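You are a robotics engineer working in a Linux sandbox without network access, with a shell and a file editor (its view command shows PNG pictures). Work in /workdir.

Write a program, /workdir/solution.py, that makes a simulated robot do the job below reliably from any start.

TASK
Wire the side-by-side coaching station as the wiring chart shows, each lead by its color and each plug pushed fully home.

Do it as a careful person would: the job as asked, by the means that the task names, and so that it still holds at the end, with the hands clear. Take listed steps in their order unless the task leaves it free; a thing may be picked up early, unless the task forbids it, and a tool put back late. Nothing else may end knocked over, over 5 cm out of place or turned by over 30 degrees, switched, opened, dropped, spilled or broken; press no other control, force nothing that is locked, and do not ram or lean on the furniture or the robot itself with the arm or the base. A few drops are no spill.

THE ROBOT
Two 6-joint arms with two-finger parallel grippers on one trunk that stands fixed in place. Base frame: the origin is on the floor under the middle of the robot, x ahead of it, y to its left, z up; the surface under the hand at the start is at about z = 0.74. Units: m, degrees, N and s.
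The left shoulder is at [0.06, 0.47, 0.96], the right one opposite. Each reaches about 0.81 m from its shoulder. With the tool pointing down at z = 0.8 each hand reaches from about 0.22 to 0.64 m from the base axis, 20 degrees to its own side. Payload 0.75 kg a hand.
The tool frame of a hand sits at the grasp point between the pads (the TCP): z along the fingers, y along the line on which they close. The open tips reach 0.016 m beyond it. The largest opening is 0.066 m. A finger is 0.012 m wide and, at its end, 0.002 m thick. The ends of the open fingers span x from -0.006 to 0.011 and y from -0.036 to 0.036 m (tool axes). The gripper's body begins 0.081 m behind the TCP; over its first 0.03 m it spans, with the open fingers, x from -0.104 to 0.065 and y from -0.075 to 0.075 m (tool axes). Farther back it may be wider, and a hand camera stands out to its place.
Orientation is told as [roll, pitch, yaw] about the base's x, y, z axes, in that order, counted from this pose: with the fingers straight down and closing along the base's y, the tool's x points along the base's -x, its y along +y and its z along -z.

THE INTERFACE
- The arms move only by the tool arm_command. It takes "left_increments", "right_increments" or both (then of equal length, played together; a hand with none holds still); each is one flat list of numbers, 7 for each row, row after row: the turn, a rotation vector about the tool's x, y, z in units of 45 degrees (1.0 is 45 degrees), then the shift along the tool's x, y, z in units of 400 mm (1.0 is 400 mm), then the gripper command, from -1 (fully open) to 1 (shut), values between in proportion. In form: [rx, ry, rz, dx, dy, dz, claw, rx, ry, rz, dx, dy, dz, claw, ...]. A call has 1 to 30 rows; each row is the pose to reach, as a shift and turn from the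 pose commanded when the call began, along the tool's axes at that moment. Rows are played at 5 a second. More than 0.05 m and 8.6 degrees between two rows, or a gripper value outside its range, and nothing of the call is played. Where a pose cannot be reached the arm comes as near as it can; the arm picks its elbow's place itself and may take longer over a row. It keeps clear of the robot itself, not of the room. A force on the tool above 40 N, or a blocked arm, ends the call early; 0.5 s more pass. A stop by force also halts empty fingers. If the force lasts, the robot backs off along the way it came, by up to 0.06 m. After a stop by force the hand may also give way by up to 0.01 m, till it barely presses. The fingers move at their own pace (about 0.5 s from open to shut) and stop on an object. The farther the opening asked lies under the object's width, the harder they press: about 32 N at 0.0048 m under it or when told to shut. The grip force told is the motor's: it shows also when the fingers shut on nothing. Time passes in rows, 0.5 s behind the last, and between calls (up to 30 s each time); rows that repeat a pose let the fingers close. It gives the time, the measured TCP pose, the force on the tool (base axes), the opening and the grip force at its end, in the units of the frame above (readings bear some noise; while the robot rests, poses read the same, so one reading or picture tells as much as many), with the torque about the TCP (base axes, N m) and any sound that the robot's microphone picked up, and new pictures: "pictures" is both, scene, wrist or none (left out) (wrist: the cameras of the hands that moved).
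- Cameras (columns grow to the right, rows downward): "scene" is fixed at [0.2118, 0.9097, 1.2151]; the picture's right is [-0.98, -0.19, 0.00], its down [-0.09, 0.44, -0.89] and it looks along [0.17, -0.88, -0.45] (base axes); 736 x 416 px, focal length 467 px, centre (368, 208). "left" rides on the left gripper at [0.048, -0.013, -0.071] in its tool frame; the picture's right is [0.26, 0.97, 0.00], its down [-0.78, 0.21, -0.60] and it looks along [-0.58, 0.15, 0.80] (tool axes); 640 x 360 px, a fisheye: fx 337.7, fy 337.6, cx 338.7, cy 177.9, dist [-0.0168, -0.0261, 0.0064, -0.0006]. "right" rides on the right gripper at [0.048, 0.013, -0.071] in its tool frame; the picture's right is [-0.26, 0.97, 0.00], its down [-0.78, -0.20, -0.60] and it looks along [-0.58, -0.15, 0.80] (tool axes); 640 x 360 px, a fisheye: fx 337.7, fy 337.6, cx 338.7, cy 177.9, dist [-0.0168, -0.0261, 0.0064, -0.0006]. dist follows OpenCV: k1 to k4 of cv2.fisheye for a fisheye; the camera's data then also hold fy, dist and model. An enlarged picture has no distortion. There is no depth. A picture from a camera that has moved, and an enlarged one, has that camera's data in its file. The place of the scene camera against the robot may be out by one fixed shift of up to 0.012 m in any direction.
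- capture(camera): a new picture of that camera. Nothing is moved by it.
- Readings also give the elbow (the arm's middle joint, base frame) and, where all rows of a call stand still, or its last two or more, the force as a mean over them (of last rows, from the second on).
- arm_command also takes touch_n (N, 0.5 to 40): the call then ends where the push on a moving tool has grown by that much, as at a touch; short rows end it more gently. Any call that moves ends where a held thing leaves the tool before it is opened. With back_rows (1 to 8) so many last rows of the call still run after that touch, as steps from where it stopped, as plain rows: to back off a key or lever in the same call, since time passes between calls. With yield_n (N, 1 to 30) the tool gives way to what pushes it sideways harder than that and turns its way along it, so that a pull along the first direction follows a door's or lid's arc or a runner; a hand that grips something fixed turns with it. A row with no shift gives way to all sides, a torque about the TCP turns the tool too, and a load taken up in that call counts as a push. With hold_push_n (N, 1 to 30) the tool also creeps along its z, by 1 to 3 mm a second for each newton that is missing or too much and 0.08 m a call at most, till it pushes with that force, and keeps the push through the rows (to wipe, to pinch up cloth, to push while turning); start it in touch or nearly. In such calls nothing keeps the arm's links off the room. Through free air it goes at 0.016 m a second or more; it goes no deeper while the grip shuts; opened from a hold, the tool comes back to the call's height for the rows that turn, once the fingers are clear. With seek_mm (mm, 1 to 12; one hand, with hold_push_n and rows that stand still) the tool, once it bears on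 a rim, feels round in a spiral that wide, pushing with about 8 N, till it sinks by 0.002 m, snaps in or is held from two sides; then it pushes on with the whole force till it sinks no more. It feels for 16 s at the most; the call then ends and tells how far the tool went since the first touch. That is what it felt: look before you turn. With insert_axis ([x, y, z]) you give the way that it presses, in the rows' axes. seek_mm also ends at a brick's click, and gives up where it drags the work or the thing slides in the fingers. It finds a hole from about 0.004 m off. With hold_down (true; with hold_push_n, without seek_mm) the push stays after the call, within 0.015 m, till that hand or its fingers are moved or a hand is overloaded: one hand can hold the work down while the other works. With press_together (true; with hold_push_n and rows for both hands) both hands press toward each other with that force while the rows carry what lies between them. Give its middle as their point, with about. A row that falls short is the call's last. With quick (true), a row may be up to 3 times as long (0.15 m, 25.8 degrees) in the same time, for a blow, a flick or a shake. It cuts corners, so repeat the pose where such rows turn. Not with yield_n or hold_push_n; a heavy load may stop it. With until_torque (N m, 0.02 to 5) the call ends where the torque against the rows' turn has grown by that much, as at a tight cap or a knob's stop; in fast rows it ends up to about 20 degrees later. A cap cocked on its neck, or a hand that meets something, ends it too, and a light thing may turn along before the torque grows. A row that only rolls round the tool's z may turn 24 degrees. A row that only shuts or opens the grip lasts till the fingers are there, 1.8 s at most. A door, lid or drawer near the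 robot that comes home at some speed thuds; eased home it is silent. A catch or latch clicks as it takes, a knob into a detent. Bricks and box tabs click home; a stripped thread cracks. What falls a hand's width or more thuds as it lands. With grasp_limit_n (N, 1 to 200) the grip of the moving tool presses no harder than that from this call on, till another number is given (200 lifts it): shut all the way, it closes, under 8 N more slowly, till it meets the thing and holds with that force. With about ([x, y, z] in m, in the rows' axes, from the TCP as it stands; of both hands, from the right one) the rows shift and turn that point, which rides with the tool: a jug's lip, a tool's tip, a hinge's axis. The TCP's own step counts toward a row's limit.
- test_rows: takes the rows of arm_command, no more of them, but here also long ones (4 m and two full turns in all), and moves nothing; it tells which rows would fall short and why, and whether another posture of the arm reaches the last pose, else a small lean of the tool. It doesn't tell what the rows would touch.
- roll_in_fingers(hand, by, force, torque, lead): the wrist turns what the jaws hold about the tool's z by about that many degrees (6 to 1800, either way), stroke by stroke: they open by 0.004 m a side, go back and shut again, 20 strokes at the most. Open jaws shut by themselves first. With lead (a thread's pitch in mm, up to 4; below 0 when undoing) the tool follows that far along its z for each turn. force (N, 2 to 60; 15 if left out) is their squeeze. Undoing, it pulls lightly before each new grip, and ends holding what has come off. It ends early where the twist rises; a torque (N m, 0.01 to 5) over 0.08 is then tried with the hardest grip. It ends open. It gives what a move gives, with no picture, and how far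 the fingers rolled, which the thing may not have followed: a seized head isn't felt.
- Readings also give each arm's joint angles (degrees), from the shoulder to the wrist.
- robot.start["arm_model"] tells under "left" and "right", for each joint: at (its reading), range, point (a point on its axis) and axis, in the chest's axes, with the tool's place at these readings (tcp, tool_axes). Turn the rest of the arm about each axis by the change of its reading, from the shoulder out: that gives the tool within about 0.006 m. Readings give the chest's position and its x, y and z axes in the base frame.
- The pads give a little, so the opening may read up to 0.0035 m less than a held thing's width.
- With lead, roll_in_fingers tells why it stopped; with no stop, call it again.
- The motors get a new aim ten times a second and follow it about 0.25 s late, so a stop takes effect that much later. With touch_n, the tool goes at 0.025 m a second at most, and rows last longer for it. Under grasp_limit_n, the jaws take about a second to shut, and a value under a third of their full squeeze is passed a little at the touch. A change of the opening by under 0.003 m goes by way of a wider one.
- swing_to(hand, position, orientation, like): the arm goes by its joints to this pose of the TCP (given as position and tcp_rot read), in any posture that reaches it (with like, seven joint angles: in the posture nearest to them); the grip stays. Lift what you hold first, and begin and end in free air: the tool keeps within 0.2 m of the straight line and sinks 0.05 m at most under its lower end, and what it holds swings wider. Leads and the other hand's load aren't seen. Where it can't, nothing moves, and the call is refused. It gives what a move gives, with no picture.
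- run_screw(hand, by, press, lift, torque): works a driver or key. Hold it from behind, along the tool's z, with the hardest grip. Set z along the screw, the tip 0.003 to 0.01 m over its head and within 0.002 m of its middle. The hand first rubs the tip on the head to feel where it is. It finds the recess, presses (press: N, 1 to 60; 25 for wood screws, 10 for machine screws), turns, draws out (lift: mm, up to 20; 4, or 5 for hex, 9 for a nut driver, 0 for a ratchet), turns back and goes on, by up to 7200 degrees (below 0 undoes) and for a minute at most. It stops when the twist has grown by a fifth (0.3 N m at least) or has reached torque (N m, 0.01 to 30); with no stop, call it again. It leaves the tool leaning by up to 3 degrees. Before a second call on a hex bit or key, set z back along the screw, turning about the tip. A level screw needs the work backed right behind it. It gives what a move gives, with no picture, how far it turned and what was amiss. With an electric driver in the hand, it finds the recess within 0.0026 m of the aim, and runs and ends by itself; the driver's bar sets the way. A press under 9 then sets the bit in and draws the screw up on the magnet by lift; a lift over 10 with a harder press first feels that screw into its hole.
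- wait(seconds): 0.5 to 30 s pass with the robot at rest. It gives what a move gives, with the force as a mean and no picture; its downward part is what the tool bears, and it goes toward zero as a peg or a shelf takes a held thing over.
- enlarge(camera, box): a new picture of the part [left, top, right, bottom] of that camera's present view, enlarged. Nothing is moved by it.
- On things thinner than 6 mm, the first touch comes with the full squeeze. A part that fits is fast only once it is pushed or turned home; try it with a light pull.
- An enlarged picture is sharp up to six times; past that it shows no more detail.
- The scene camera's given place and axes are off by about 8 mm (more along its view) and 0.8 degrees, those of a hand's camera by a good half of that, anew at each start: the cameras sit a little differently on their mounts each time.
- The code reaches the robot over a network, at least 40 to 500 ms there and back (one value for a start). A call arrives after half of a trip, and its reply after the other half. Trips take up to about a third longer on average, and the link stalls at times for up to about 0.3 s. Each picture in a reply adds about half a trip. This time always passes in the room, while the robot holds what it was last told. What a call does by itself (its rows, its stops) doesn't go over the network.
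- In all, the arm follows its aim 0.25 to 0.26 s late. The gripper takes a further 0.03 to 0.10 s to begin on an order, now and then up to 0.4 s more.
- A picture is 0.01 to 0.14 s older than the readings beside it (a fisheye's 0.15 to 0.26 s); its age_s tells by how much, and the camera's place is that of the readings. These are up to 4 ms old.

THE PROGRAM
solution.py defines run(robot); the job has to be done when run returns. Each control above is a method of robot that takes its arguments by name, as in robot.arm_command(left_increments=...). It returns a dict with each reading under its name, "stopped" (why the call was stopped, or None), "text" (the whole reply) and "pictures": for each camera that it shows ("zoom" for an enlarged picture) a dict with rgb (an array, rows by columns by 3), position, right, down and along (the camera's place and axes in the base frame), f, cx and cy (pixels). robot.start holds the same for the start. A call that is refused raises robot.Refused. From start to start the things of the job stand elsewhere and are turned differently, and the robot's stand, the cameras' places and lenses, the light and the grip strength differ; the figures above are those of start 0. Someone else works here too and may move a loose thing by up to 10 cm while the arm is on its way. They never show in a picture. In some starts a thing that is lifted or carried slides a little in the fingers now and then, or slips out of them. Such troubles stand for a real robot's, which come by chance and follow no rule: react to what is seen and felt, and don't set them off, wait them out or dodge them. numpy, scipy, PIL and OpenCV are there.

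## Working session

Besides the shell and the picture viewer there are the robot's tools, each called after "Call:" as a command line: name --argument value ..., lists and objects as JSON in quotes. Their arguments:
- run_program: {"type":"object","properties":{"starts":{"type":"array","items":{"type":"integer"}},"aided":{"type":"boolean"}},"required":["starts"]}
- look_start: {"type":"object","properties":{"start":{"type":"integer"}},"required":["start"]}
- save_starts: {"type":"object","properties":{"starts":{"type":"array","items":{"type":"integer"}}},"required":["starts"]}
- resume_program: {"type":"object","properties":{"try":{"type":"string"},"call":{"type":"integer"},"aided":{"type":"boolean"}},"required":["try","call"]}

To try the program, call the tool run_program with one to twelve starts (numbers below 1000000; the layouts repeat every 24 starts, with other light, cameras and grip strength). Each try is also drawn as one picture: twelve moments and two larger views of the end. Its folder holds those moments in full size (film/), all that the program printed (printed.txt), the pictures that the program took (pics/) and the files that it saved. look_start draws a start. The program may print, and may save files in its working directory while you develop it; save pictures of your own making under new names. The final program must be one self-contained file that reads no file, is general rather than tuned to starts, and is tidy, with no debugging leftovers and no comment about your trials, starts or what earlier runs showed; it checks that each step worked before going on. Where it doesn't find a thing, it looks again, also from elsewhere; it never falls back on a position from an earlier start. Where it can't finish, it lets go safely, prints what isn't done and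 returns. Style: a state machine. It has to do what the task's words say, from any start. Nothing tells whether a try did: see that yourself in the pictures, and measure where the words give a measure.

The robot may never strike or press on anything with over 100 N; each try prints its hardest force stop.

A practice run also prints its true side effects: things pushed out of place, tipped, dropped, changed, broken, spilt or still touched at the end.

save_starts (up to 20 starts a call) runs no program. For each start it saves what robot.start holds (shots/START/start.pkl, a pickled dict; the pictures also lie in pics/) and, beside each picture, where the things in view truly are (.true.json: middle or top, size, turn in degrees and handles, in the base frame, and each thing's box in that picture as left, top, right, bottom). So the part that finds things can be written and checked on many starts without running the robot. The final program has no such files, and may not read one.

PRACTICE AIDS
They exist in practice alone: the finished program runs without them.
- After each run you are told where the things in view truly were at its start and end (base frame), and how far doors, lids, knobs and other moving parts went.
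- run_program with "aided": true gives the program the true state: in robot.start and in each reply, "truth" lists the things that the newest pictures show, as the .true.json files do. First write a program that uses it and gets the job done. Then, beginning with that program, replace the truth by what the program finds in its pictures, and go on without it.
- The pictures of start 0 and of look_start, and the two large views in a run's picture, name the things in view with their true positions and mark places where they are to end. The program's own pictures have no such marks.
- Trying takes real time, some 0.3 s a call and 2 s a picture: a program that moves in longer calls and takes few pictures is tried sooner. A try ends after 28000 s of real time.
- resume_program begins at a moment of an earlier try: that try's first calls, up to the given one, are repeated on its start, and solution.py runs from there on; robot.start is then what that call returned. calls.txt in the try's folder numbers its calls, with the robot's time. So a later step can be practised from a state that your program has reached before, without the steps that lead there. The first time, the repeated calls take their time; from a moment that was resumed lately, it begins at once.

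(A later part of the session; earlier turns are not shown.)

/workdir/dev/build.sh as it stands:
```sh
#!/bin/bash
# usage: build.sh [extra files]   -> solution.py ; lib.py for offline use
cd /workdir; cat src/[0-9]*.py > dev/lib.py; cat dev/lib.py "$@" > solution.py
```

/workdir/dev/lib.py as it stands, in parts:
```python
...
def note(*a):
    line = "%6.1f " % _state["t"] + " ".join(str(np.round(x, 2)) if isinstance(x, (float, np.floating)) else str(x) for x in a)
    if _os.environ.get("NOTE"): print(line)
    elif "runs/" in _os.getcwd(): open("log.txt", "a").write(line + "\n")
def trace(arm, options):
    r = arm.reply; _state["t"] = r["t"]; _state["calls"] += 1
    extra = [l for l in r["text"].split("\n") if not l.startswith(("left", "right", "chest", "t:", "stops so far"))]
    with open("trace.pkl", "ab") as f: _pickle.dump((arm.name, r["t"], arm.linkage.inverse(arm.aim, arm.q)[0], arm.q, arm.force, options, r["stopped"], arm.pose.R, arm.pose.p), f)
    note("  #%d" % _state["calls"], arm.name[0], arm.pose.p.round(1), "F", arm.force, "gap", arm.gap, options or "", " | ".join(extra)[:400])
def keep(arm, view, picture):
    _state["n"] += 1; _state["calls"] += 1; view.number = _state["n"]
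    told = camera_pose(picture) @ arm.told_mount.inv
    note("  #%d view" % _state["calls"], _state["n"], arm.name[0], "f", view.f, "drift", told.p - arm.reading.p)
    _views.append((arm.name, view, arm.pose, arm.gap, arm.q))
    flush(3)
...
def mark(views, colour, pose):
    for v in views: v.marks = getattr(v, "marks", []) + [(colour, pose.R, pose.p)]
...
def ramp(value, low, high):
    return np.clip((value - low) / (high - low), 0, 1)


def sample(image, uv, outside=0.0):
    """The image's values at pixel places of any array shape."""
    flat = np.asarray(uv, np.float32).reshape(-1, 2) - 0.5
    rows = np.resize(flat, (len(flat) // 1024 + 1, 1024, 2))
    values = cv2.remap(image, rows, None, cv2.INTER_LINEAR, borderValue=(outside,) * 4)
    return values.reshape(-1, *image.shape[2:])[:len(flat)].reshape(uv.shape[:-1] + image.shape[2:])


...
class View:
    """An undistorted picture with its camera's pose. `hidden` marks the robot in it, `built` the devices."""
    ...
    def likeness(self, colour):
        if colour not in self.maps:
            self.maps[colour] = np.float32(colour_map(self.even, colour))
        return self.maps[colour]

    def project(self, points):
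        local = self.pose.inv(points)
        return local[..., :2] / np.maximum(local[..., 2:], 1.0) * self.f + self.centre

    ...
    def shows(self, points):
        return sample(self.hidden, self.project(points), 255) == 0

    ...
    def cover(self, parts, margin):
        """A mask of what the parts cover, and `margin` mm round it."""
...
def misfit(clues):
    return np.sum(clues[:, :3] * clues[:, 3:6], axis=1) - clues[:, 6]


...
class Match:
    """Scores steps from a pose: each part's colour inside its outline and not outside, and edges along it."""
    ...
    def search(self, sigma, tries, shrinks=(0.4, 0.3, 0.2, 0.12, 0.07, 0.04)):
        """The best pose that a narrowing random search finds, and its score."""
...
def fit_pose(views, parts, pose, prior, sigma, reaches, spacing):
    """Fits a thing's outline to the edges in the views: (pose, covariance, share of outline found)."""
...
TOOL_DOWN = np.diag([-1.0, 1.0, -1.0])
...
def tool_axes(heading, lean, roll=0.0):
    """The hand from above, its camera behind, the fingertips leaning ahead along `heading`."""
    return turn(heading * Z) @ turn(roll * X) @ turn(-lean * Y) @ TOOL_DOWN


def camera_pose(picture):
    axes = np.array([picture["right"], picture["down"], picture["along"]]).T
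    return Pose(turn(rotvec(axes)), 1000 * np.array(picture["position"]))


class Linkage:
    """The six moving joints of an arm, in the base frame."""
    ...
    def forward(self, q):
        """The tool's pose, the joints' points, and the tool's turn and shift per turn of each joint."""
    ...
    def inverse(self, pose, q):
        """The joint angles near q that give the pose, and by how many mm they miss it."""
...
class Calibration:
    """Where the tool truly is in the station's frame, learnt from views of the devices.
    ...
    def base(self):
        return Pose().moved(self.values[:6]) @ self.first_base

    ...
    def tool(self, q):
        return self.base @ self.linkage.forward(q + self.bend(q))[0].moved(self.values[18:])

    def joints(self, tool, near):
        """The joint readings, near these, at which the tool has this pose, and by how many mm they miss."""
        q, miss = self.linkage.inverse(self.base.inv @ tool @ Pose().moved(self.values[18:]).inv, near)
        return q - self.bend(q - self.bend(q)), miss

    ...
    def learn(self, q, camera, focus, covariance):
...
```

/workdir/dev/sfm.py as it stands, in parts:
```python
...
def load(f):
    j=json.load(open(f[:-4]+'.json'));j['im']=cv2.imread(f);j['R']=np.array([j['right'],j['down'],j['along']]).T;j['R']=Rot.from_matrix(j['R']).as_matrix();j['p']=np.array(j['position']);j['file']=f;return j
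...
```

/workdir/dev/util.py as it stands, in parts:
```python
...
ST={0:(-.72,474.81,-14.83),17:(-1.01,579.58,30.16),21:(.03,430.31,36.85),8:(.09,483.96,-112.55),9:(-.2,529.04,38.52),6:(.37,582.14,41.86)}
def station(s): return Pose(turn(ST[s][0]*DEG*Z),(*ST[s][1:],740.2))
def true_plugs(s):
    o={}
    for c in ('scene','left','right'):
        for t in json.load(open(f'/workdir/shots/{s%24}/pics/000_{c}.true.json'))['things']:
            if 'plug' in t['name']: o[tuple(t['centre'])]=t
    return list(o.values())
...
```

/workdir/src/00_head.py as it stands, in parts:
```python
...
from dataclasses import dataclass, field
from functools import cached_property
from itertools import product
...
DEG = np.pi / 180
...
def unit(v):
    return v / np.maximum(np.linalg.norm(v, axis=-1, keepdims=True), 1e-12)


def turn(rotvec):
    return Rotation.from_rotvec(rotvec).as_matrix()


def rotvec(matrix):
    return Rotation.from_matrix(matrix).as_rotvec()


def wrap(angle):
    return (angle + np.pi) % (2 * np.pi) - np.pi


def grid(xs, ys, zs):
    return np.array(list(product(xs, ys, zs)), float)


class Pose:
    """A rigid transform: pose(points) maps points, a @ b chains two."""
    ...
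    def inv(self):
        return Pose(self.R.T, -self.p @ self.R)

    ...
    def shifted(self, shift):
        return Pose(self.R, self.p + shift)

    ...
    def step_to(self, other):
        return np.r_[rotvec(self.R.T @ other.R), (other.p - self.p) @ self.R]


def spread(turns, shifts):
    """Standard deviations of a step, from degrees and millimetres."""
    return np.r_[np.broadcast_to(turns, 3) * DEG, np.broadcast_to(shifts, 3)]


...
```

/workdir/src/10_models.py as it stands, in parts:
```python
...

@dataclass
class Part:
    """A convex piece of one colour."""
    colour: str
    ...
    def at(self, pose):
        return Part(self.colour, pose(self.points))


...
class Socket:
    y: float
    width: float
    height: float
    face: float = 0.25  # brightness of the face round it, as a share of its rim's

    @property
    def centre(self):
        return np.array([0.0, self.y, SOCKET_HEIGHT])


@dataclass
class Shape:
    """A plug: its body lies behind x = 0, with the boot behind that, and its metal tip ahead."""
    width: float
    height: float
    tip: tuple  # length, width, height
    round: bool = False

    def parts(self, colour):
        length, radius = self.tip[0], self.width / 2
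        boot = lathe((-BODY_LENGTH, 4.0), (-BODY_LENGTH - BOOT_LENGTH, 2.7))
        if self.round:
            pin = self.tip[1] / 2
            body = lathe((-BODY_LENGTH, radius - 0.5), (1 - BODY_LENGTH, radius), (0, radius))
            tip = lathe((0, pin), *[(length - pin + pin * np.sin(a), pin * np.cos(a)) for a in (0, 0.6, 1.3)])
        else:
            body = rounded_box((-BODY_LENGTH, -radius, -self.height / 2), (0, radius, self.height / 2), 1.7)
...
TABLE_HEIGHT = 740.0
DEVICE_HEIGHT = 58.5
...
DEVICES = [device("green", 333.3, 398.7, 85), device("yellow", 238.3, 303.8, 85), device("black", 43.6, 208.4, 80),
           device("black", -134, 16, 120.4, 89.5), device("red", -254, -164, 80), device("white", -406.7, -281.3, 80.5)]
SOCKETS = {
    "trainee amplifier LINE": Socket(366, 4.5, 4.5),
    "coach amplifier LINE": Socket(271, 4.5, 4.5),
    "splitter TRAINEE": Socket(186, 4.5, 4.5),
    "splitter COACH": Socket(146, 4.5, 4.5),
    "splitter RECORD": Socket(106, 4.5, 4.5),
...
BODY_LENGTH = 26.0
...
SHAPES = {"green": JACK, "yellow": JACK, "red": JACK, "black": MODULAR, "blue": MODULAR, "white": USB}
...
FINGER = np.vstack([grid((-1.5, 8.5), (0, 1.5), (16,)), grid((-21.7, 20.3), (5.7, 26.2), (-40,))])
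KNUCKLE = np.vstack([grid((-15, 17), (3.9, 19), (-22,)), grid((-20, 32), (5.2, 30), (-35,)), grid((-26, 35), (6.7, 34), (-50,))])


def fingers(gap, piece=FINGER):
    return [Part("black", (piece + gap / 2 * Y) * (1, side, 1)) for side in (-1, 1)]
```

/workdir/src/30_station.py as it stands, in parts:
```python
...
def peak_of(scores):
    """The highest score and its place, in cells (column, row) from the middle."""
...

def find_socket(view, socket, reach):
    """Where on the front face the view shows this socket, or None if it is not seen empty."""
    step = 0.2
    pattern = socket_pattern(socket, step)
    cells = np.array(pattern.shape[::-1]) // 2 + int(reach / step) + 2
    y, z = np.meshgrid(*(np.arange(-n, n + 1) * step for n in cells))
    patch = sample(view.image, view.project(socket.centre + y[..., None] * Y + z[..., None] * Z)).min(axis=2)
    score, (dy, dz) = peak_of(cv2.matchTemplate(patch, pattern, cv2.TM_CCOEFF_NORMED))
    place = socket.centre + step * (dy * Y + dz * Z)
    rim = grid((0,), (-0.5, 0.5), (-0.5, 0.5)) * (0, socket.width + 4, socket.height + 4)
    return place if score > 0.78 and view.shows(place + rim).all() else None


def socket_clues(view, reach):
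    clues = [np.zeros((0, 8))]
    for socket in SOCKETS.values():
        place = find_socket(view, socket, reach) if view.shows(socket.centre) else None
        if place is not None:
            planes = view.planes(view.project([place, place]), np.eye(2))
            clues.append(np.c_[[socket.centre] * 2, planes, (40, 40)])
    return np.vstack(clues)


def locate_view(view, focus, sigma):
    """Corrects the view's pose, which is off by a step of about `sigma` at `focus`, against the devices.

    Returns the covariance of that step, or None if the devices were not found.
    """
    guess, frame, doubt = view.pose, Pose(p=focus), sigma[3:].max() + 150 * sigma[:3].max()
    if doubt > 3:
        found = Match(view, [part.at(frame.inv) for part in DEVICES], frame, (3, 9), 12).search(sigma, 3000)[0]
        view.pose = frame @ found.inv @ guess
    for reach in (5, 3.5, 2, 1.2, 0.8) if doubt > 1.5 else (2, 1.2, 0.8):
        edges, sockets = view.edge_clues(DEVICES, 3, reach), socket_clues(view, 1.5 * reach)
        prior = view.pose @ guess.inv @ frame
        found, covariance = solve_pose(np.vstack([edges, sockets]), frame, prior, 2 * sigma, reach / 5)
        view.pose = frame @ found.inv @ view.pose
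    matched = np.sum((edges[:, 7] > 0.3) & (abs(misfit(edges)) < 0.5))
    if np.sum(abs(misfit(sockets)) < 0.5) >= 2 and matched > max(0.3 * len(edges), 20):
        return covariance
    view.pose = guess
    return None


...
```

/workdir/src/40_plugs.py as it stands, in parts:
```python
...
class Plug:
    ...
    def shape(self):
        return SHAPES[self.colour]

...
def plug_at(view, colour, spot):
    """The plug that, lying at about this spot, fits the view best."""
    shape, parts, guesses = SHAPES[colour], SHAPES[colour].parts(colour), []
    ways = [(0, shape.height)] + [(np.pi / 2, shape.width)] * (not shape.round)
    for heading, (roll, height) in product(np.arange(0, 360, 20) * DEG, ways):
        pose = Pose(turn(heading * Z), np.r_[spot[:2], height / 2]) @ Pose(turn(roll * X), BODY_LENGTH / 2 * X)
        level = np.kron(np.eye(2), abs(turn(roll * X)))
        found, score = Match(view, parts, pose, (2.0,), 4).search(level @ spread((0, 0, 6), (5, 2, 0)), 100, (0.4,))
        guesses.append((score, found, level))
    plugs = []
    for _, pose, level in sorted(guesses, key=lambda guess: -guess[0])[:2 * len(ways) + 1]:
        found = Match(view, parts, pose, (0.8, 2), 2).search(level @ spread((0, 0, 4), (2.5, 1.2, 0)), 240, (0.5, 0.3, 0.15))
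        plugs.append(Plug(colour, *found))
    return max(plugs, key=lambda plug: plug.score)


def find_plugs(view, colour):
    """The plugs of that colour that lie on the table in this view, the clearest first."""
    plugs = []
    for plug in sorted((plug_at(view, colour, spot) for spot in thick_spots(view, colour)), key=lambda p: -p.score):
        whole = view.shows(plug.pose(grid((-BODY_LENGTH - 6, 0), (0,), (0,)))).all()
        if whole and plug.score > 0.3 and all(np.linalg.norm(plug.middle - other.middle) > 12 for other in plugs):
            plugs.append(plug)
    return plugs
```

View /workdir/v/a.png

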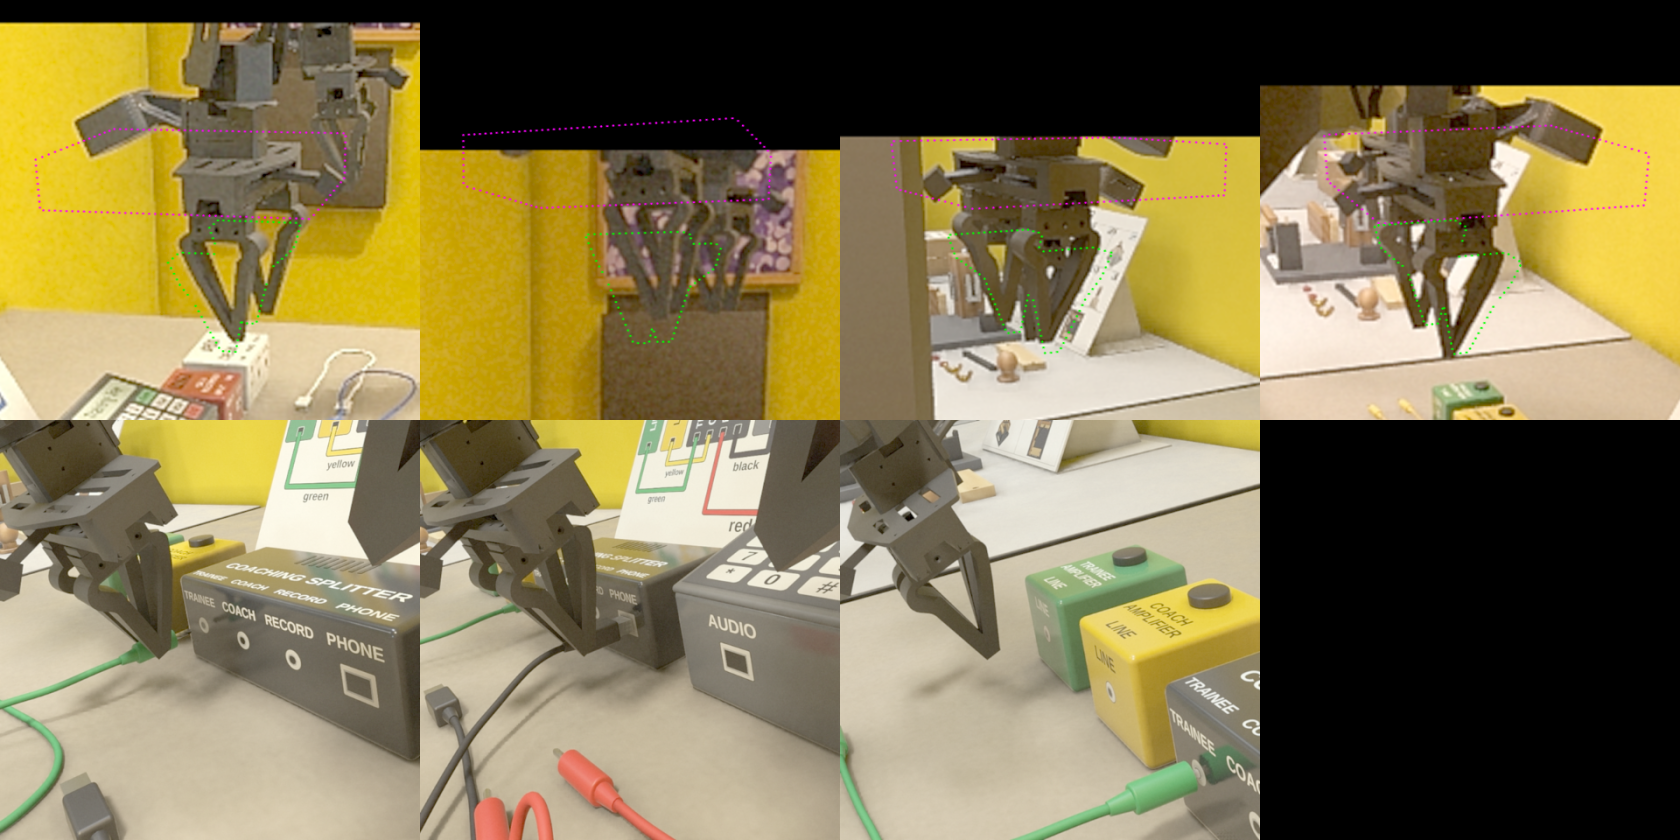

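```bash
cd /workdir && python - <<'E'
import re
def sub(f,a,b,n=1):
    s=open(f).read(); assert a in s,(f,a); open(f,'w').write(s.replace(a,b,n))
sub('src/10_models.py','''def fingers(gap, piece=FINGER):
    return [Part("black", (piece + gap / 2 * Y) * (1, side, 1)) for side in (-1, 1)]
''','''CARRIAGE = grid((-20, 20), (6, 38), (-52, -75))
# The rest of the hand: its rail, the camera behind, the box ahead and the wrist.
HAND = [grid((-22, 30), (-58, 58), (-74, -102)), grid((43, 67), (-27, 27), (-64, -90)),
        grid((-104, -45), (-23, 23), (-100, -150)), grid((-30, 30), (-35, 35), (-100, -230))]


def fingers(gap, *pieces):
    return [Part("black", (piece + gap / 2 * Y) * (1, side, 1)) for piece in pieces for side in (-1, 1)]
''')
sub('src/10_models.py','(-50,))])\n\n\nCARRIAGE','(-50,))])\nCARRIAGE')
sub('src/10_models.py','@dataclass\nclass Socket:\n','@dataclass(frozen=True)\nclass Socket:\n    name: str\n')
s=open('src/10_models.py').read()
s=re.sub(r'    ("[a-zA-Z ]+"): Socket\(',r'    Socket(\1, ',s).replace('SOCKETS = {','SOCKETS = [').replace('1.0),\n}','1.0),\n]')
open('src/10_models.py','w').write(s)
sub('src/30_station.py','SOCKETS.values()','SOCKETS')
sub('src/00_head.py','import cached_property','import cached_property, lru_cache')
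sub('src/30_station.py','''def find_socket(view, socket, reach):''','''def correlation(patch, seen, pattern):
    """The normalised correlation of the pattern with the seen part of the patch, at each shift."""
    def total(image, weights):
        return cv2.matchTemplate(image * seen, weights, cv2.TM_CCORR)

    count = total(1, pattern ** 0) + 1e-3
    patch_mean, pattern_mean = total(patch, pattern ** 0) / count, total(1, pattern) / count
    patch_spread = total(patch ** 2, pattern ** 0) / count - patch_mean ** 2
    pattern_spread = total(1, pattern ** 2) / count - pattern_mean ** 2
    shared = total(patch, pattern) / count - patch_mean * pattern_mean
    return shared / np.sqrt(abs(patch_spread * pattern_spread) + 1e-7) * ramp(count / pattern.size, 0.3, 0.5)


def find_socket(view, socket, reach):''')
sub('src/30_station.py','''    patch = sample(view.image, view.project(socket.centre + y[..., None] * Y + z[..., None] * Z)).min(axis=2)
    score, (dy, dz) = peak_of(cv2.matchTemplate(patch, pattern, cv2.TM_CCOEFF_NORMED))
    place = socket.centre + step * (dy * Y + dz * Z)
    rim = grid((0,), (-0.5, 0.5), (-0.5, 0.5)) * (0, socket.width + 4, socket.height + 4)
    return place if score > 0.78 and view.shows(place + rim).all() else None
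''','''    uv = view.project(socket.centre + y[..., None] * Y + z[..., None] * Z)
    seen = np.float32(sample(view.hidden, uv, 255) == 0)
    score, (dy, dz) = peak_of(correlation(sample(view.image, uv).min(axis=2), seen, pattern))
    return socket.centre + step * (dy * Y + dz * Z) if score > 0.8 else None
''')
sub('src/30_station.py','find_socket(view, socket, reach) if view.shows(socket.centre) else None','find_socket(view, socket, reach) if view.shows(socket.centre + grid((0,), (-3, 3), (-3, 3))).any() else None')
sub('src/30_station.py','if np.sum(abs(misfit(sockets)) < 0.5) >= 2 and matched > max(0.3 * len(edges), 20):','''note("      located", matched, len(edges), np.sum(abs(misfit(sockets)) < 0.5), len(sockets))  #DEV
    if matched + 3 * np.sum(abs(misfit(sockets)) < 0.5) > max(0.35 * len(edges), 14):''')
sub('src/40_plugs.py','[(np.pi / 2, shape.width)] * (not shape.round)','[(np.pi / 2, shape.width)] * (shape.width > shape.height + 3)')
sub('src/40_plugs.py','plug.score > 0.3 ','plug.score > 0.36 ')
sub('src/40_plugs.py','''    @property
    def middle(self):
        return self.pose(-BODY_LENGTH / 2 * X)
''','''    @property
    def parts(self):
        return self.shape.parts(self.colour)

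    @property
    def middle(self):
        return self.pose(-BODY_LENGTH / 2 * X)

    @property
    def on_side(self):
        return abs(self.pose.R[2, 1]) > 0.7

    @property
    def across(self):
        return self.shape.height if self.on_side else self.shape.width

    @property
    def footprint(self):
        """The upright frame on the table under the plug."""
        return Pose(turn(self.pose.heading * Z), self.pose.p * (1, 1, 0))
''')
E
cat > src/60_arm.py <<'E'
OPEN = 66.0
JOINT_LAG = np.radians([0.15, 0.95, 0.42, 0.1, 0.2, 0.15])  # how far a joint comes to rest behind its command
MOVED = np.radians([0.15, 0.2, 0.25, 0.3, 0.3, 0.3])


class Interrupted(Exception):
    """A move ended early or could not be made."""


@lru_cache(maxsize=None)
def hand_points(opening):
    """Points all over the hand, in the tool's axes."""
    pieces = HAND + [part.points for part in fingers(opening, FINGER, KNUCKLE, CARRIAGE)]
    share = np.linspace(0, 1, 7)[:, None, None, None]
    return np.unique(np.vstack([(share * p[:, None] + (1 - share) * p).reshape(-1, 3) for p in pieces]).round(1), axis=0)


def fisheye_pixels(picture, rays):
    intrinsics = np.array([[picture["f"], 0, picture["cx"]], [0, picture["fy"], picture["cy"]], [0, 0, 1]])
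    flat = (rays[:, :2] / np.maximum(rays[:, 2:], 1e-3))[None]
    return cv2.fisheye.distortPoints(flat, intrinsics, np.array(picture["dist"], float))[0]


class Arm:
    """One arm with its gripper and camera. Poses are the tool's true ones in the station's frame."""

    def __init__(self, robot, name, station):
        self.robot, self.name, self.side = robot, name, 1 if name == "left" else -1
        chest = Pose(turn(rotvec(np.array(robot.start["chest axes"]).T)), 1000 * np.array(robot.start["chest position"]))
        self.linkage = Linkage(robot.start["arm_model"][name], chest)
        self.lens = robot.start["pictures"][name]
        self.read(robot.start)
        self.aim, self.aim_doubt, self.opening = self.reading, 4.0, OPEN
        self.told_mount = self.reading.inv @ camera_pose(self.lens)
        self.calibration = Calibration(self.linkage, station.inv, self.told_mount)

    def read(self, reply):
        turned = Rotation.from_euler("xyz", reply[self.name + "_tcp_rot"], degrees=True).as_matrix()
        self.reading = Pose(turned @ TOOL_DOWN, 1000 * np.array(reply[self.name + "_position"]))
        told = np.radians(reply[self.name + "_joint angles"])[self.linkage.used]
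        self.q = self.linkage.inverse(self.reading, told)[0]
        self.gap = 1000 * reply[self.name + "_finger_gap"]
        self.force = np.array(reply[self.name + "_force"])
        self.reply = reply

    @property
    def pose(self):
        return self.calibration.tool(self.q)

    @property
    def mount(self):
        return self.calibration.mount

    def posture(self, pose):
        """The joint readings for a pose, with the elbow up and the wrist bent down, or None out of reach."""
        local = self.calibration.base.inv @ pose
        x, y, _ = local(-200 * Z) - self.linkage.points[1]
        waist = -self.side * np.arctan2(y, x)
        twist = waist + self.side * np.arctan2(-local.R[0, 1], local.R[1, 1])
        q, miss = self.calibration.joints(pose, np.array([waist, 0.4, 1.5, 0, 1.2, twist]))
        q = wrap(q)
        within = np.all((q > self.linkage.limits[:, 0] + 2 * DEG) & (q < self.linkage.limits[:, 1] - 2 * DEG))
        return q if miss < 1 and within and q[4] > 0 else None

    def strain(self, pose):
        """How awkward the posture for a pose is: 0 at ease, infinite where it should not be taken."""
        q = self.posture(pose)
        if q is None:
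            return np.inf
        _, _, elbow, forearm, wrist, twist = abs(q) / DEG
        shares = ramp(np.array([elbow, elbow, forearm, wrist, wrist, twist]),
                      np.array([60, 135, 30, 40, 105, 155]), np.array([28, 160, 90, 14, 120, 169]))
        return np.sum(shares ** 2) if shares.max() < 1 else np.inf

    def play(self, aims, **options):
        """Commands a row for each aim, a pose as the readings give it. Returns why it was stopped, if it was."""
        for first in range(0, len(aims), 30):
            batch = aims[first:first + 30]
            rows = [np.r_[self.aim.step_to(aim) / spread(45, 400), 1 - 2 * self.opening / OPEN] for aim in batch]
            self.read(self.robot.arm_command(**{self.name + "_increments": np.ravel(rows).tolist()}, **options))
            line, self.aim = [self.aim] + batch, batch[-1]
            astray = np.any(abs(self.aim.step_to(self.reading)) > spread(12, 70))
            if "on the row's line" in self.reply["text"]:
                passed = [a.moved(a.step_to(b) * k) for a, b in zip(line, batch) for k in np.linspace(0, 1, 20)]
                self.aim, self.aim_doubt = min(passed, key=lambda aim: np.linalg.norm(aim.p - self.reading.p)), 2.0
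            elif self.reply["stopped"] or options or astray:
                self.aim, self.aim_doubt = self.reading, 4.0
            trace(self, options)  #DEV
            if self.reply["stopped"]:
                return self.reply["stopped"]
        return None

    def follow_aim(self, before):
        """After a free move, corrects the belief of where the command lies by how far each joint trails it."""
        command, moved = self.linkage.inverse(self.aim, self.q)[0], self.q - before
        trail = command - self.q
        usual = np.where(abs(moved) > MOVED, np.sign(moved) * JOINT_LAG, np.clip(trail, -1.3 * JOINT_LAG, 1.3 * JOINT_LAG))
        gain = self.aim_doubt / (self.aim_doubt + 1)
        self.aim, self.aim_doubt = self.linkage.forward(command + gain * (usual - trail))[0], gain + 0.05

    def way(self, start, end, pace):
        """The aims between two postures: the tool goes straight and turns as the joints would turn it."""
        first, last = self.linkage.forward(start)[0], self.linkage.forward(end)[0]
        count = 1
        while True:
            shares = np.arange(1, count + 1) / count
            aims = [Pose(self.linkage.forward(start + k * (end - start))[0].R, first.p + k * (last.p - first.p)) for k in shares]
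            steps = np.array([a.step_to(b) for a, b in zip([first] + aims, aims)]) / spread(8.2, 47)
            excess = np.linalg.norm(steps.reshape(-1, 3), axis=1).max() / pace
            if excess <= 1:
                return aims
            count = int(count * excess) + 1

    def go(self, *poses, pace=1.0, rest=0, free=True):
        """Moves through poses, commanding each joint beyond its goal by the lag that it will keep."""
        aims, goal, command = [], self.q, self.linkage.inverse(self.aim, self.q)[0]
        for pose in poses:
            before, goal, start = goal, self.posture(pose), command
            if goal is None:
                raise Interrupted("out of reach")
            command = goal + JOINT_LAG * np.clip((goal - before) / (0.06 * DEG), -1, 1)
            aims += self.way(start, command, pace)
        stopped = self.play(aims + aims[-1:] * rest)
        if stopped:
            raise Interrupted(stopped)
        if free:
            self.follow_aim(before)
        note("      go", (goal - self.q) / DEG, self.pose.p - pose.p)  #DEV

    def fly(self, pose, height=120, pace=1.0):
        """Moves to a pose by a way on which the whole hand keeps this high above the table."""
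        def raised(low):
            return low.shifted(max(height - low(hand_points(OPEN))[:, 2].min(), 0) * Z)

        if np.all(abs(self.pose.step_to(pose)) < spread(12, 25)):
            return self.go(pose, pace=0.5, rest=1)
        ends = [raised(end) for end in (self.pose, pose) if raised(end).p[2] > end.p[2] + 5]
        return self.go(*[end for end in ends if self.posture(end) is not None], pose, pace=pace, rest=2)

    def park(self):
        self.fly(self.calibration.base @ Pose(tool_axes(0, 0), (310, self.side * 470, TABLE_HEIGHT + 220)))

    def grip(self, opening):
        self.opening = opening
        self.play([self.aim] * 2)

    def push(self, force, **options):
        """Pushes toward the devices with that force. Tells whether something snapped in."""
        self.play([self.aim] * 8, hold_push_n=force, insert_axis=self.pose.R[0].tolist(), **options)
        return "snap" in self.reply["text"].partition("heard:")[2].split("\n")[0]

    def look(self, point, radius):
        """An enlarged view of what lies within `radius` of a point."""
        camera = self.pose @ self.mount
        corners = fisheye_pixels(self.lens, camera.inv(point) + radius * grid((-1, 1), (-1, 1), (0,)))
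        size = np.array(self.lens["rgb"].shape[1::-1])
        box = np.r_[np.clip(corners.min(axis=0), 0, size - 60), np.clip(corners.max(axis=0), 60, size)]
        picture = self.robot.enlarge(camera=self.name, box=np.round(box).astype(int).tolist())["pictures"]["zoom"]
        view = View(picture, camera)
        view.hidden = view.cover([part.at(self.pose) for part in fingers(self.gap, FINGER, KNUCKLE)], 0.7)
        view.built = view.cover(DEVICES, 2.0)
        keep(self, view, picture)  #DEV
        return view

    def find_mount(self):
        """Finds the camera's true place on the hand from its view of the open fingers."""
        view = self.look(self.pose((0, 0, 5)), 55)
        view.pose, view.hidden, view.built = Pose(), 0 * view.hidden, view.hidden | view.built
        parts, sigma = [part.at(self.told_mount.inv) for part in fingers(self.gap, FINGER)], spread(0.4, (3.5, 3.5, 7))
        pose = Match(view, parts, Pose(), (0.7, 2), 3).search(sigma, 2500)[0]
        pose, _, found = fit_pose([view], parts, pose, Pose(), sigma, (2, 1, 0.5, 0.4), 1)
        self.calibration.mount = self.told_mount @ pose.inv
        note("mount", self.name, self.mount.p, found)  #DEV
        return found > 0.3

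    def learn_from(self, view, focus):
        """Corrects the view's pose against the devices, and the calibration with it. Tells whether it could."""
        doubt = self.calibration.doubt(self.q, focus)
        guess = view.pose  #DEV
        covariance = locate_view(view, focus, doubt)
        note("    learn", self.name, doubt / spread(1, 1), covariance is not None and Pose(p=focus).step_to(view.pose @ guess.inv @ Pose(p=focus)) / spread(1, 1))  #DEV
        if covariance is not None:
            self.calibration.learn(self.q, view.pose, focus, covariance)
            view.built = view.cover(DEVICES, 2.0)
        return covariance is not None

    def viewing(self, point, heading, dip, distance):
        """The tool's pose from which the camera sees a point just past the fingertips."""
        ray = unit(np.array([-5.0, 0.0, 16.0]) - self.mount.p)
        R = tool_axes(0, np.arccos(-ray[0]) - dip)
        R = turn((heading - np.arctan2(*(R @ ray)[1::-1])) * Z) @ R
        return Pose(R, point - R @ (self.mount.p + distance * ray))


E
cat > src/70_plan.py <<'E'
# ---------------------------------------------------------------- planning

LEANS = np.radians([22, 30, 15, 38, 44])
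ROLLS = np.radians([0, -15, 15, -30, 30])
GRIP_AT = -15.5  # the middle of the pads along a plug
JAW_ROOM = 13.0  # how much wider than a plug the fingers open


def grip_pose(lean, depth, along=GRIP_AT):
    """The tool in a plug's frame, with the fingertips `depth` past the plug's axis."""
    R = tool_axes(0, lean)
    tips = grid((-1.5, 8.5), (0,), (16,)) @ R.T
    middle = tips.mean(axis=0)
    on_axis = middle - R[:, 2] * (middle[2] - tips[:, 2].min() - depth) / R[2, 2]
    return Pose(R, along * X - on_axis)


@dataclass
class Grasp:
    """A way of taking a plug off the table."""
    arm: Arm
    plug: Plug
    lean: float
    roll: float
    backward: bool = False
    along: float = GRIP_AT
    cost: float = np.inf

    @property
    def axis(self):
        """The plug's frame once the shut fingers have set it square to them."""
        return self.plug.footprint @ Pose(turn(self.roll * X), self.plug.pose.p[2] * Z)

    def pose(self, room, height=0.0):
        """The tool with the fingers `room` wider than the plug and their lowest corner at this height."""
        about = Pose(turn(np.pi * self.backward * Z), self.along * X)
        pose = self.axis @ about @ grip_pose(self.lean, self.plug.pose.p[2], 0)
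        lowest = min(pose(part.points)[:, 2].min() for part in fingers(self.plug.across + room, FINGER))
        return pose.shifted(self.axis.R[:, 2] * -lowest / np.cos(self.roll) + height * Z)

    @property
    def hover(self):
        pose = self.pose(JAW_ROOM, 50)
        return pose.shifted(20 * unit(pose.R[:, 0] * (1, 1, 0)))


class Table:
    """What is known to lie on the table and to sit in the sockets."""
    CORNER = np.array([-320.0, -640.0])
    CELLS = (440, 1280)

    def __init__(self):
        self.loose, self.seated = [], {}
        self.clutter = np.full(self.CELLS, 0.3, np.float32)
        self.cells = np.dstack([np.moveaxis(np.indices(self.CELLS), 0, -1) + self.CORNER + 0.5, np.full(self.CELLS, 2.0)])

    def update(self, view, colours):
        """Takes over what the view shows: the clutter, and the loose plugs of these colours."""
        uv = view.project(self.cells)
        seen = sample(view.hidden | view.built, uv, 255) == 0
        self.clutter[seen] = sample(np.max([view.likeness(colour) for colour in SHAPES], axis=0), uv[seen])
        view.built = view.built | view.cover([part.at(Pose(p=socket.centre)) for socket, colour in self.seated.items()
                                              for part in SHAPES[colour].parts(colour)], 3.0)
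        found = [plug for colour in colours for plug in find_plugs(view, colour)]
        for plug in found: mark([view], plug.colour, plug.pose); note("    plug", plug.colour, plug.middle, plug.pose.heading / DEG, plug.score, plug.on_side)  #DEV

        def outdated(old):
            replaced = any(new.colour == old.colour and np.linalg.norm(new.middle - old.middle) < 20 for new in found)
            return replaced or old.colour in colours and view.shows(old.middle + grid((-25, 25), (-25, 25), (0,))).all()

        self.loose = found + [old for old in self.loose if not outdated(old)]
        return found

    def forget(self, colour):
        self.loose = [plug for plug in self.loose if plug.colour != colour]

    def litter(self, points):
        """The share of these places on the table that something covers."""
        return sample(self.clutter, (points[:, :2] - self.CORNER)[:, ::-1], 1.0).mean()

    def in_the_way(self, plug, along):
        """How much lies where the fingers would close on a plug."""
        strip = grid(along + np.arange(-7, 7), plug.across / 2 + np.arange(2, 9), (0,))
        return self.litter(plug.footprint(np.vstack([strip, strip * (1, -1, 1)])))

    def clearance(self, pose, opening, spare=None):
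        """The hand's distance from the devices, the chart's side of the table and the seated plugs."""
        boxes = [[(150, -450, 0), (500, 450, 300)]]
        for part in DEVICES:
            low, high = part.points.min(axis=0), part.points.max(axis=0)
            boxes += [[low, (*high[:2], (2 * DEVICE_HEIGHT + high[2]) / 3)], [low + 30 * X, high + 10 * Z]]
        boxes += [socket.centre + [(-40, -7, -6), (0, 7, 6)] for socket in self.seated if socket != spare]
        low, high = np.array(boxes, float).transpose(1, 0, 2)[:, :, None]
        points = pose(hand_points(round(opening)))
        points = points[points[:, 0] > -60]
        return np.linalg.norm(points - np.clip(points, low, high), axis=2).min(initial=20)

    def grasp_cost(self, grasp):
        pose = grasp.pose(JAW_ROOM)
        cost = grasp.arm.strain(pose)
        if cost == np.inf or pose(np.vstack(HAND))[:, 2].min() < 5:
            return np.inf
        room = min(self.clearance(pose, grasp.plug.across + JAW_ROOM), self.clearance(grasp.hover, 44))
        if room < 2 or grasp.arm.posture(grasp.hover) is None:
            return np.inf
        return cost + 2 * ramp(room, 9, 2) + abs(grasp.roll) / (20 * DEG) + abs(grasp.lean - LEANS[0]) / (30 * DEG)

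    def direct_grasp(self, arms, plug, socket, rolls=ROLLS):
        """The easiest grasp with which the same hand can also put the plug into the socket, or None."""
        grasps = []
        for arm, lean in product(arms, LEANS):
            home = Pose(p=socket.centre) @ grip_pose(lean, plug.shape.height / 2)
            strain = max(arm.strain(home), arm.strain(home.shifted(-30 * X)))
            for roll in rolls if strain < np.inf else ():
                grasps.append(Grasp(arm, plug, lean, roll))
                grasps[-1].cost = 1.5 * strain + self.grasp_cost(grasps[-1])
        return min((grasp for grasp in grasps if grasp.cost < np.inf), key=lambda grasp: grasp.cost, default=None)

    def any_grasp(self, arms, plug):
        """The easiest grasp for moving the plug on the table, or None."""
        grasps = [Grasp(arm, plug, *how) for arm in arms for how in product(np.radians([22, 0, 38, -20]), ROLLS, (False, True))]
        for grasp in grasps:
            grasp.cost = self.grasp_cost(grasp) + grasp.backward
        return min((grasp for grasp in grasps if grasp.cost < np.inf), key=lambda grasp: grasp.cost, default=None)

    def resting_place(self, arms, arm, held, socket, roll):
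        """The tool's pose that lays the held plug, rolled, on a bare spot from which it can be plugged in."""
        now = arm.pose @ held.pose
        anchors = [end.centre for end, colour in self.seated.items() if colour == held.colour]
        spots = [Pose(turn(heading * DEG * Z), (x, y, held.shape.height / 2))
                 for x, y, heading in product(range(-170, -60, 25), range(-420, 440, 30), range(-90, 181, 30))]

        def trouble(spot):
            taut = any(np.linalg.norm(spot.p - anchor) > 300 for anchor in anchors)
            way = np.linalg.norm(spot.p - now.p) + 1.5 * abs(spot.p[1] - socket.y)
            turning = abs(wrap(spot.heading - now.heading)) + 1.5 * abs(spot.heading)
            return 10 * taut + 12 * self.litter(spot(grid(range(-36, 15, 3), range(-21, 22, 3), (0,)))) + way / 300 + turning / 3

        fallback = None
        for spot in sorted(spots, key=trouble)[:400]:
            pose = spot @ Pose(turn(roll * X)) @ held.pose.inv
            pose = pose.shifted((1 - pose(hand_points(round(arm.gap + 8)))[:, 2].min()) * Z)
            if arm.strain(pose) < 1.2 and self.clearance(pose, 40) > 8:
                if self.direct_grasp(arms, Plug(held.colour, spot, 1), socket, (0,)):
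                    return pose
                fallback = fallback or pose
        return fallback or arm.pose.shifted((held.shape.width / 2 + 2 - now.p[2]) * Z)


E
bash dev/build.sh; cat > dev/t6.py <<'E'
from util import *
st=pickle.load(open('dev/stations.pkl','rb'))
W={'green':(0,2),'yellow':(1,3),'red':(4,8),'black':(5,6),'blue':(7,11),'white':(9,10)}
class R: pass
for s in range(24):
    S=station(s) if s in ST else Pose(p=np.r_[st[s].p[:2],740]);r=R();r.start=pickle.load(open(f'shots/{s}/start.pkl','rb'));arms=[Arm(r,n,S) for n in ('left','right')];T=Table();o=[];t0=time.time()
    for t in sorted(true_plugs(s),key=lambda t:t['name']):
        c=t['name'].split()[0];P=S.inv@Pose(turn((t['yaw']+90)*DEG*Z),np.array(t['centre'])*1000)@Pose(p=(11,0,0));p=Plug(c,P,1);w=c[0] if c!='black' else 'k'
        for k in W[c]:
            g=T.direct_grasp(arms,p,SOCKETS[k])
            if not g:
                g=T.any_grasp(arms,p);w+=' !'+(f'{g.arm.name[0]}{g.lean/DEG:.0f}/{g.roll/DEG:.0f}{"b"*g.backward}' if g else 'NONE')
            elif g.cost>1.5: w+=f' {g.arm.name[0]}{g.lean/DEG:.0f}/{g.roll/DEG:.0f}:{g.cost:.1f}'
            else: w+=' .'
        if w[1:]!=' . .': o.append(w)
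    print(s,int(S.p[0]),' | '.join(o),round(time.time()-t0))
E
python dev/t6.py
```

```text
0 474 r !r22/0 . | r !r22/0 . | w r15/0:1.7 r15/0:2.1 10
1 577 k l30/-15:1.6 r30/15:2.2 | k l30/-30:2.4 r30/15:2.0 | r . r30/-15:1.6 4
2 532 r !r22/0 . | r !l22/0b r15/-30:2.2 4
3 530 y l15/-15:2.7 l15/-15:2.4 | y !l0/0 !l0/0 5
4 567 k . l22/-15:2.3 | g l15/-15:2.3 l15/-15:2.0 | r l15/-30:2.6 !l0/-30 4
5 488  3
6 582 k !r22/0 !r22/0 | k !r22/0 !r22/0 | r l22/-30:1.9 r22/-30:1.8 | r !l0/-30 !l0/-30 10
7 532 k l15/-30:1.8 l22/30:1.8 | r . !l22/0 | r !l22/-15b !l22/-15b 7
8 483 w r15/15:1.9 r15/15:2.1 | w r15/15:1.6 r15/15:1.9 | y l15/-15:1.5 l15/-15:1.6 4
9 529 k . r38/0:2.0 | k l15/-15:1.7 r38/0:1.6 | r . r38/-15:2.4 | r . r44/-15:3.4 4
10 585 k . !r22/0 | k . !l22/0 | r l22/-30:1.6 . 4
11 478 r !r22/-15 . | w . r15/15:1.8 | w . r15/0:1.6 4
12 526 r !r22/0 . | r !r22/0 . 5
13 470 k r15/-15:3.0 r15/-15:3.0 | w r15/15:1.7 r15/15:2.0 | w . r15/0:1.6 4
14 523 r !r22/0 . | r !r22/-15 . | y l15/-30:2.5 l15/-30:2.4 4
15 522 r l15/-30:1.8 . | w . r15/15:1.5 3
16 469 g l15/15:1.6 . | r r38/-15:3.8 . | r !r22/-15b r15/-30:4.0 | w r15/-15:2.1 r15/-15:2.5 3
17 579 k !r22/0 !r22/0 | k !r22/0 !r22/0 | r l22/-30:1.5 . | y !l22/0b !l22/0b 5
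18 523 r !r22/0 . | r !r22/-15 . 4
19 572 k . l44/-15:2.0 | r l15/-30:2.0 . 3
20 536 r !r22/0 . | r !r22/-15 . | y !l38/0b !l38/0b 5
21 430 g l15/15:2.7 l22/15:1.5 | g l15/0:2.2 . | r !r22/-30 r15/-30:2.0 | w . r15/15:1.5 | y l15/-15:2.2 l15/-15:1.6 3
22 530 k !r22/0 . | k !r22/0 . | r !l0/0 . | r !l22/-30b !l22/-30b 5
23 543  3
```

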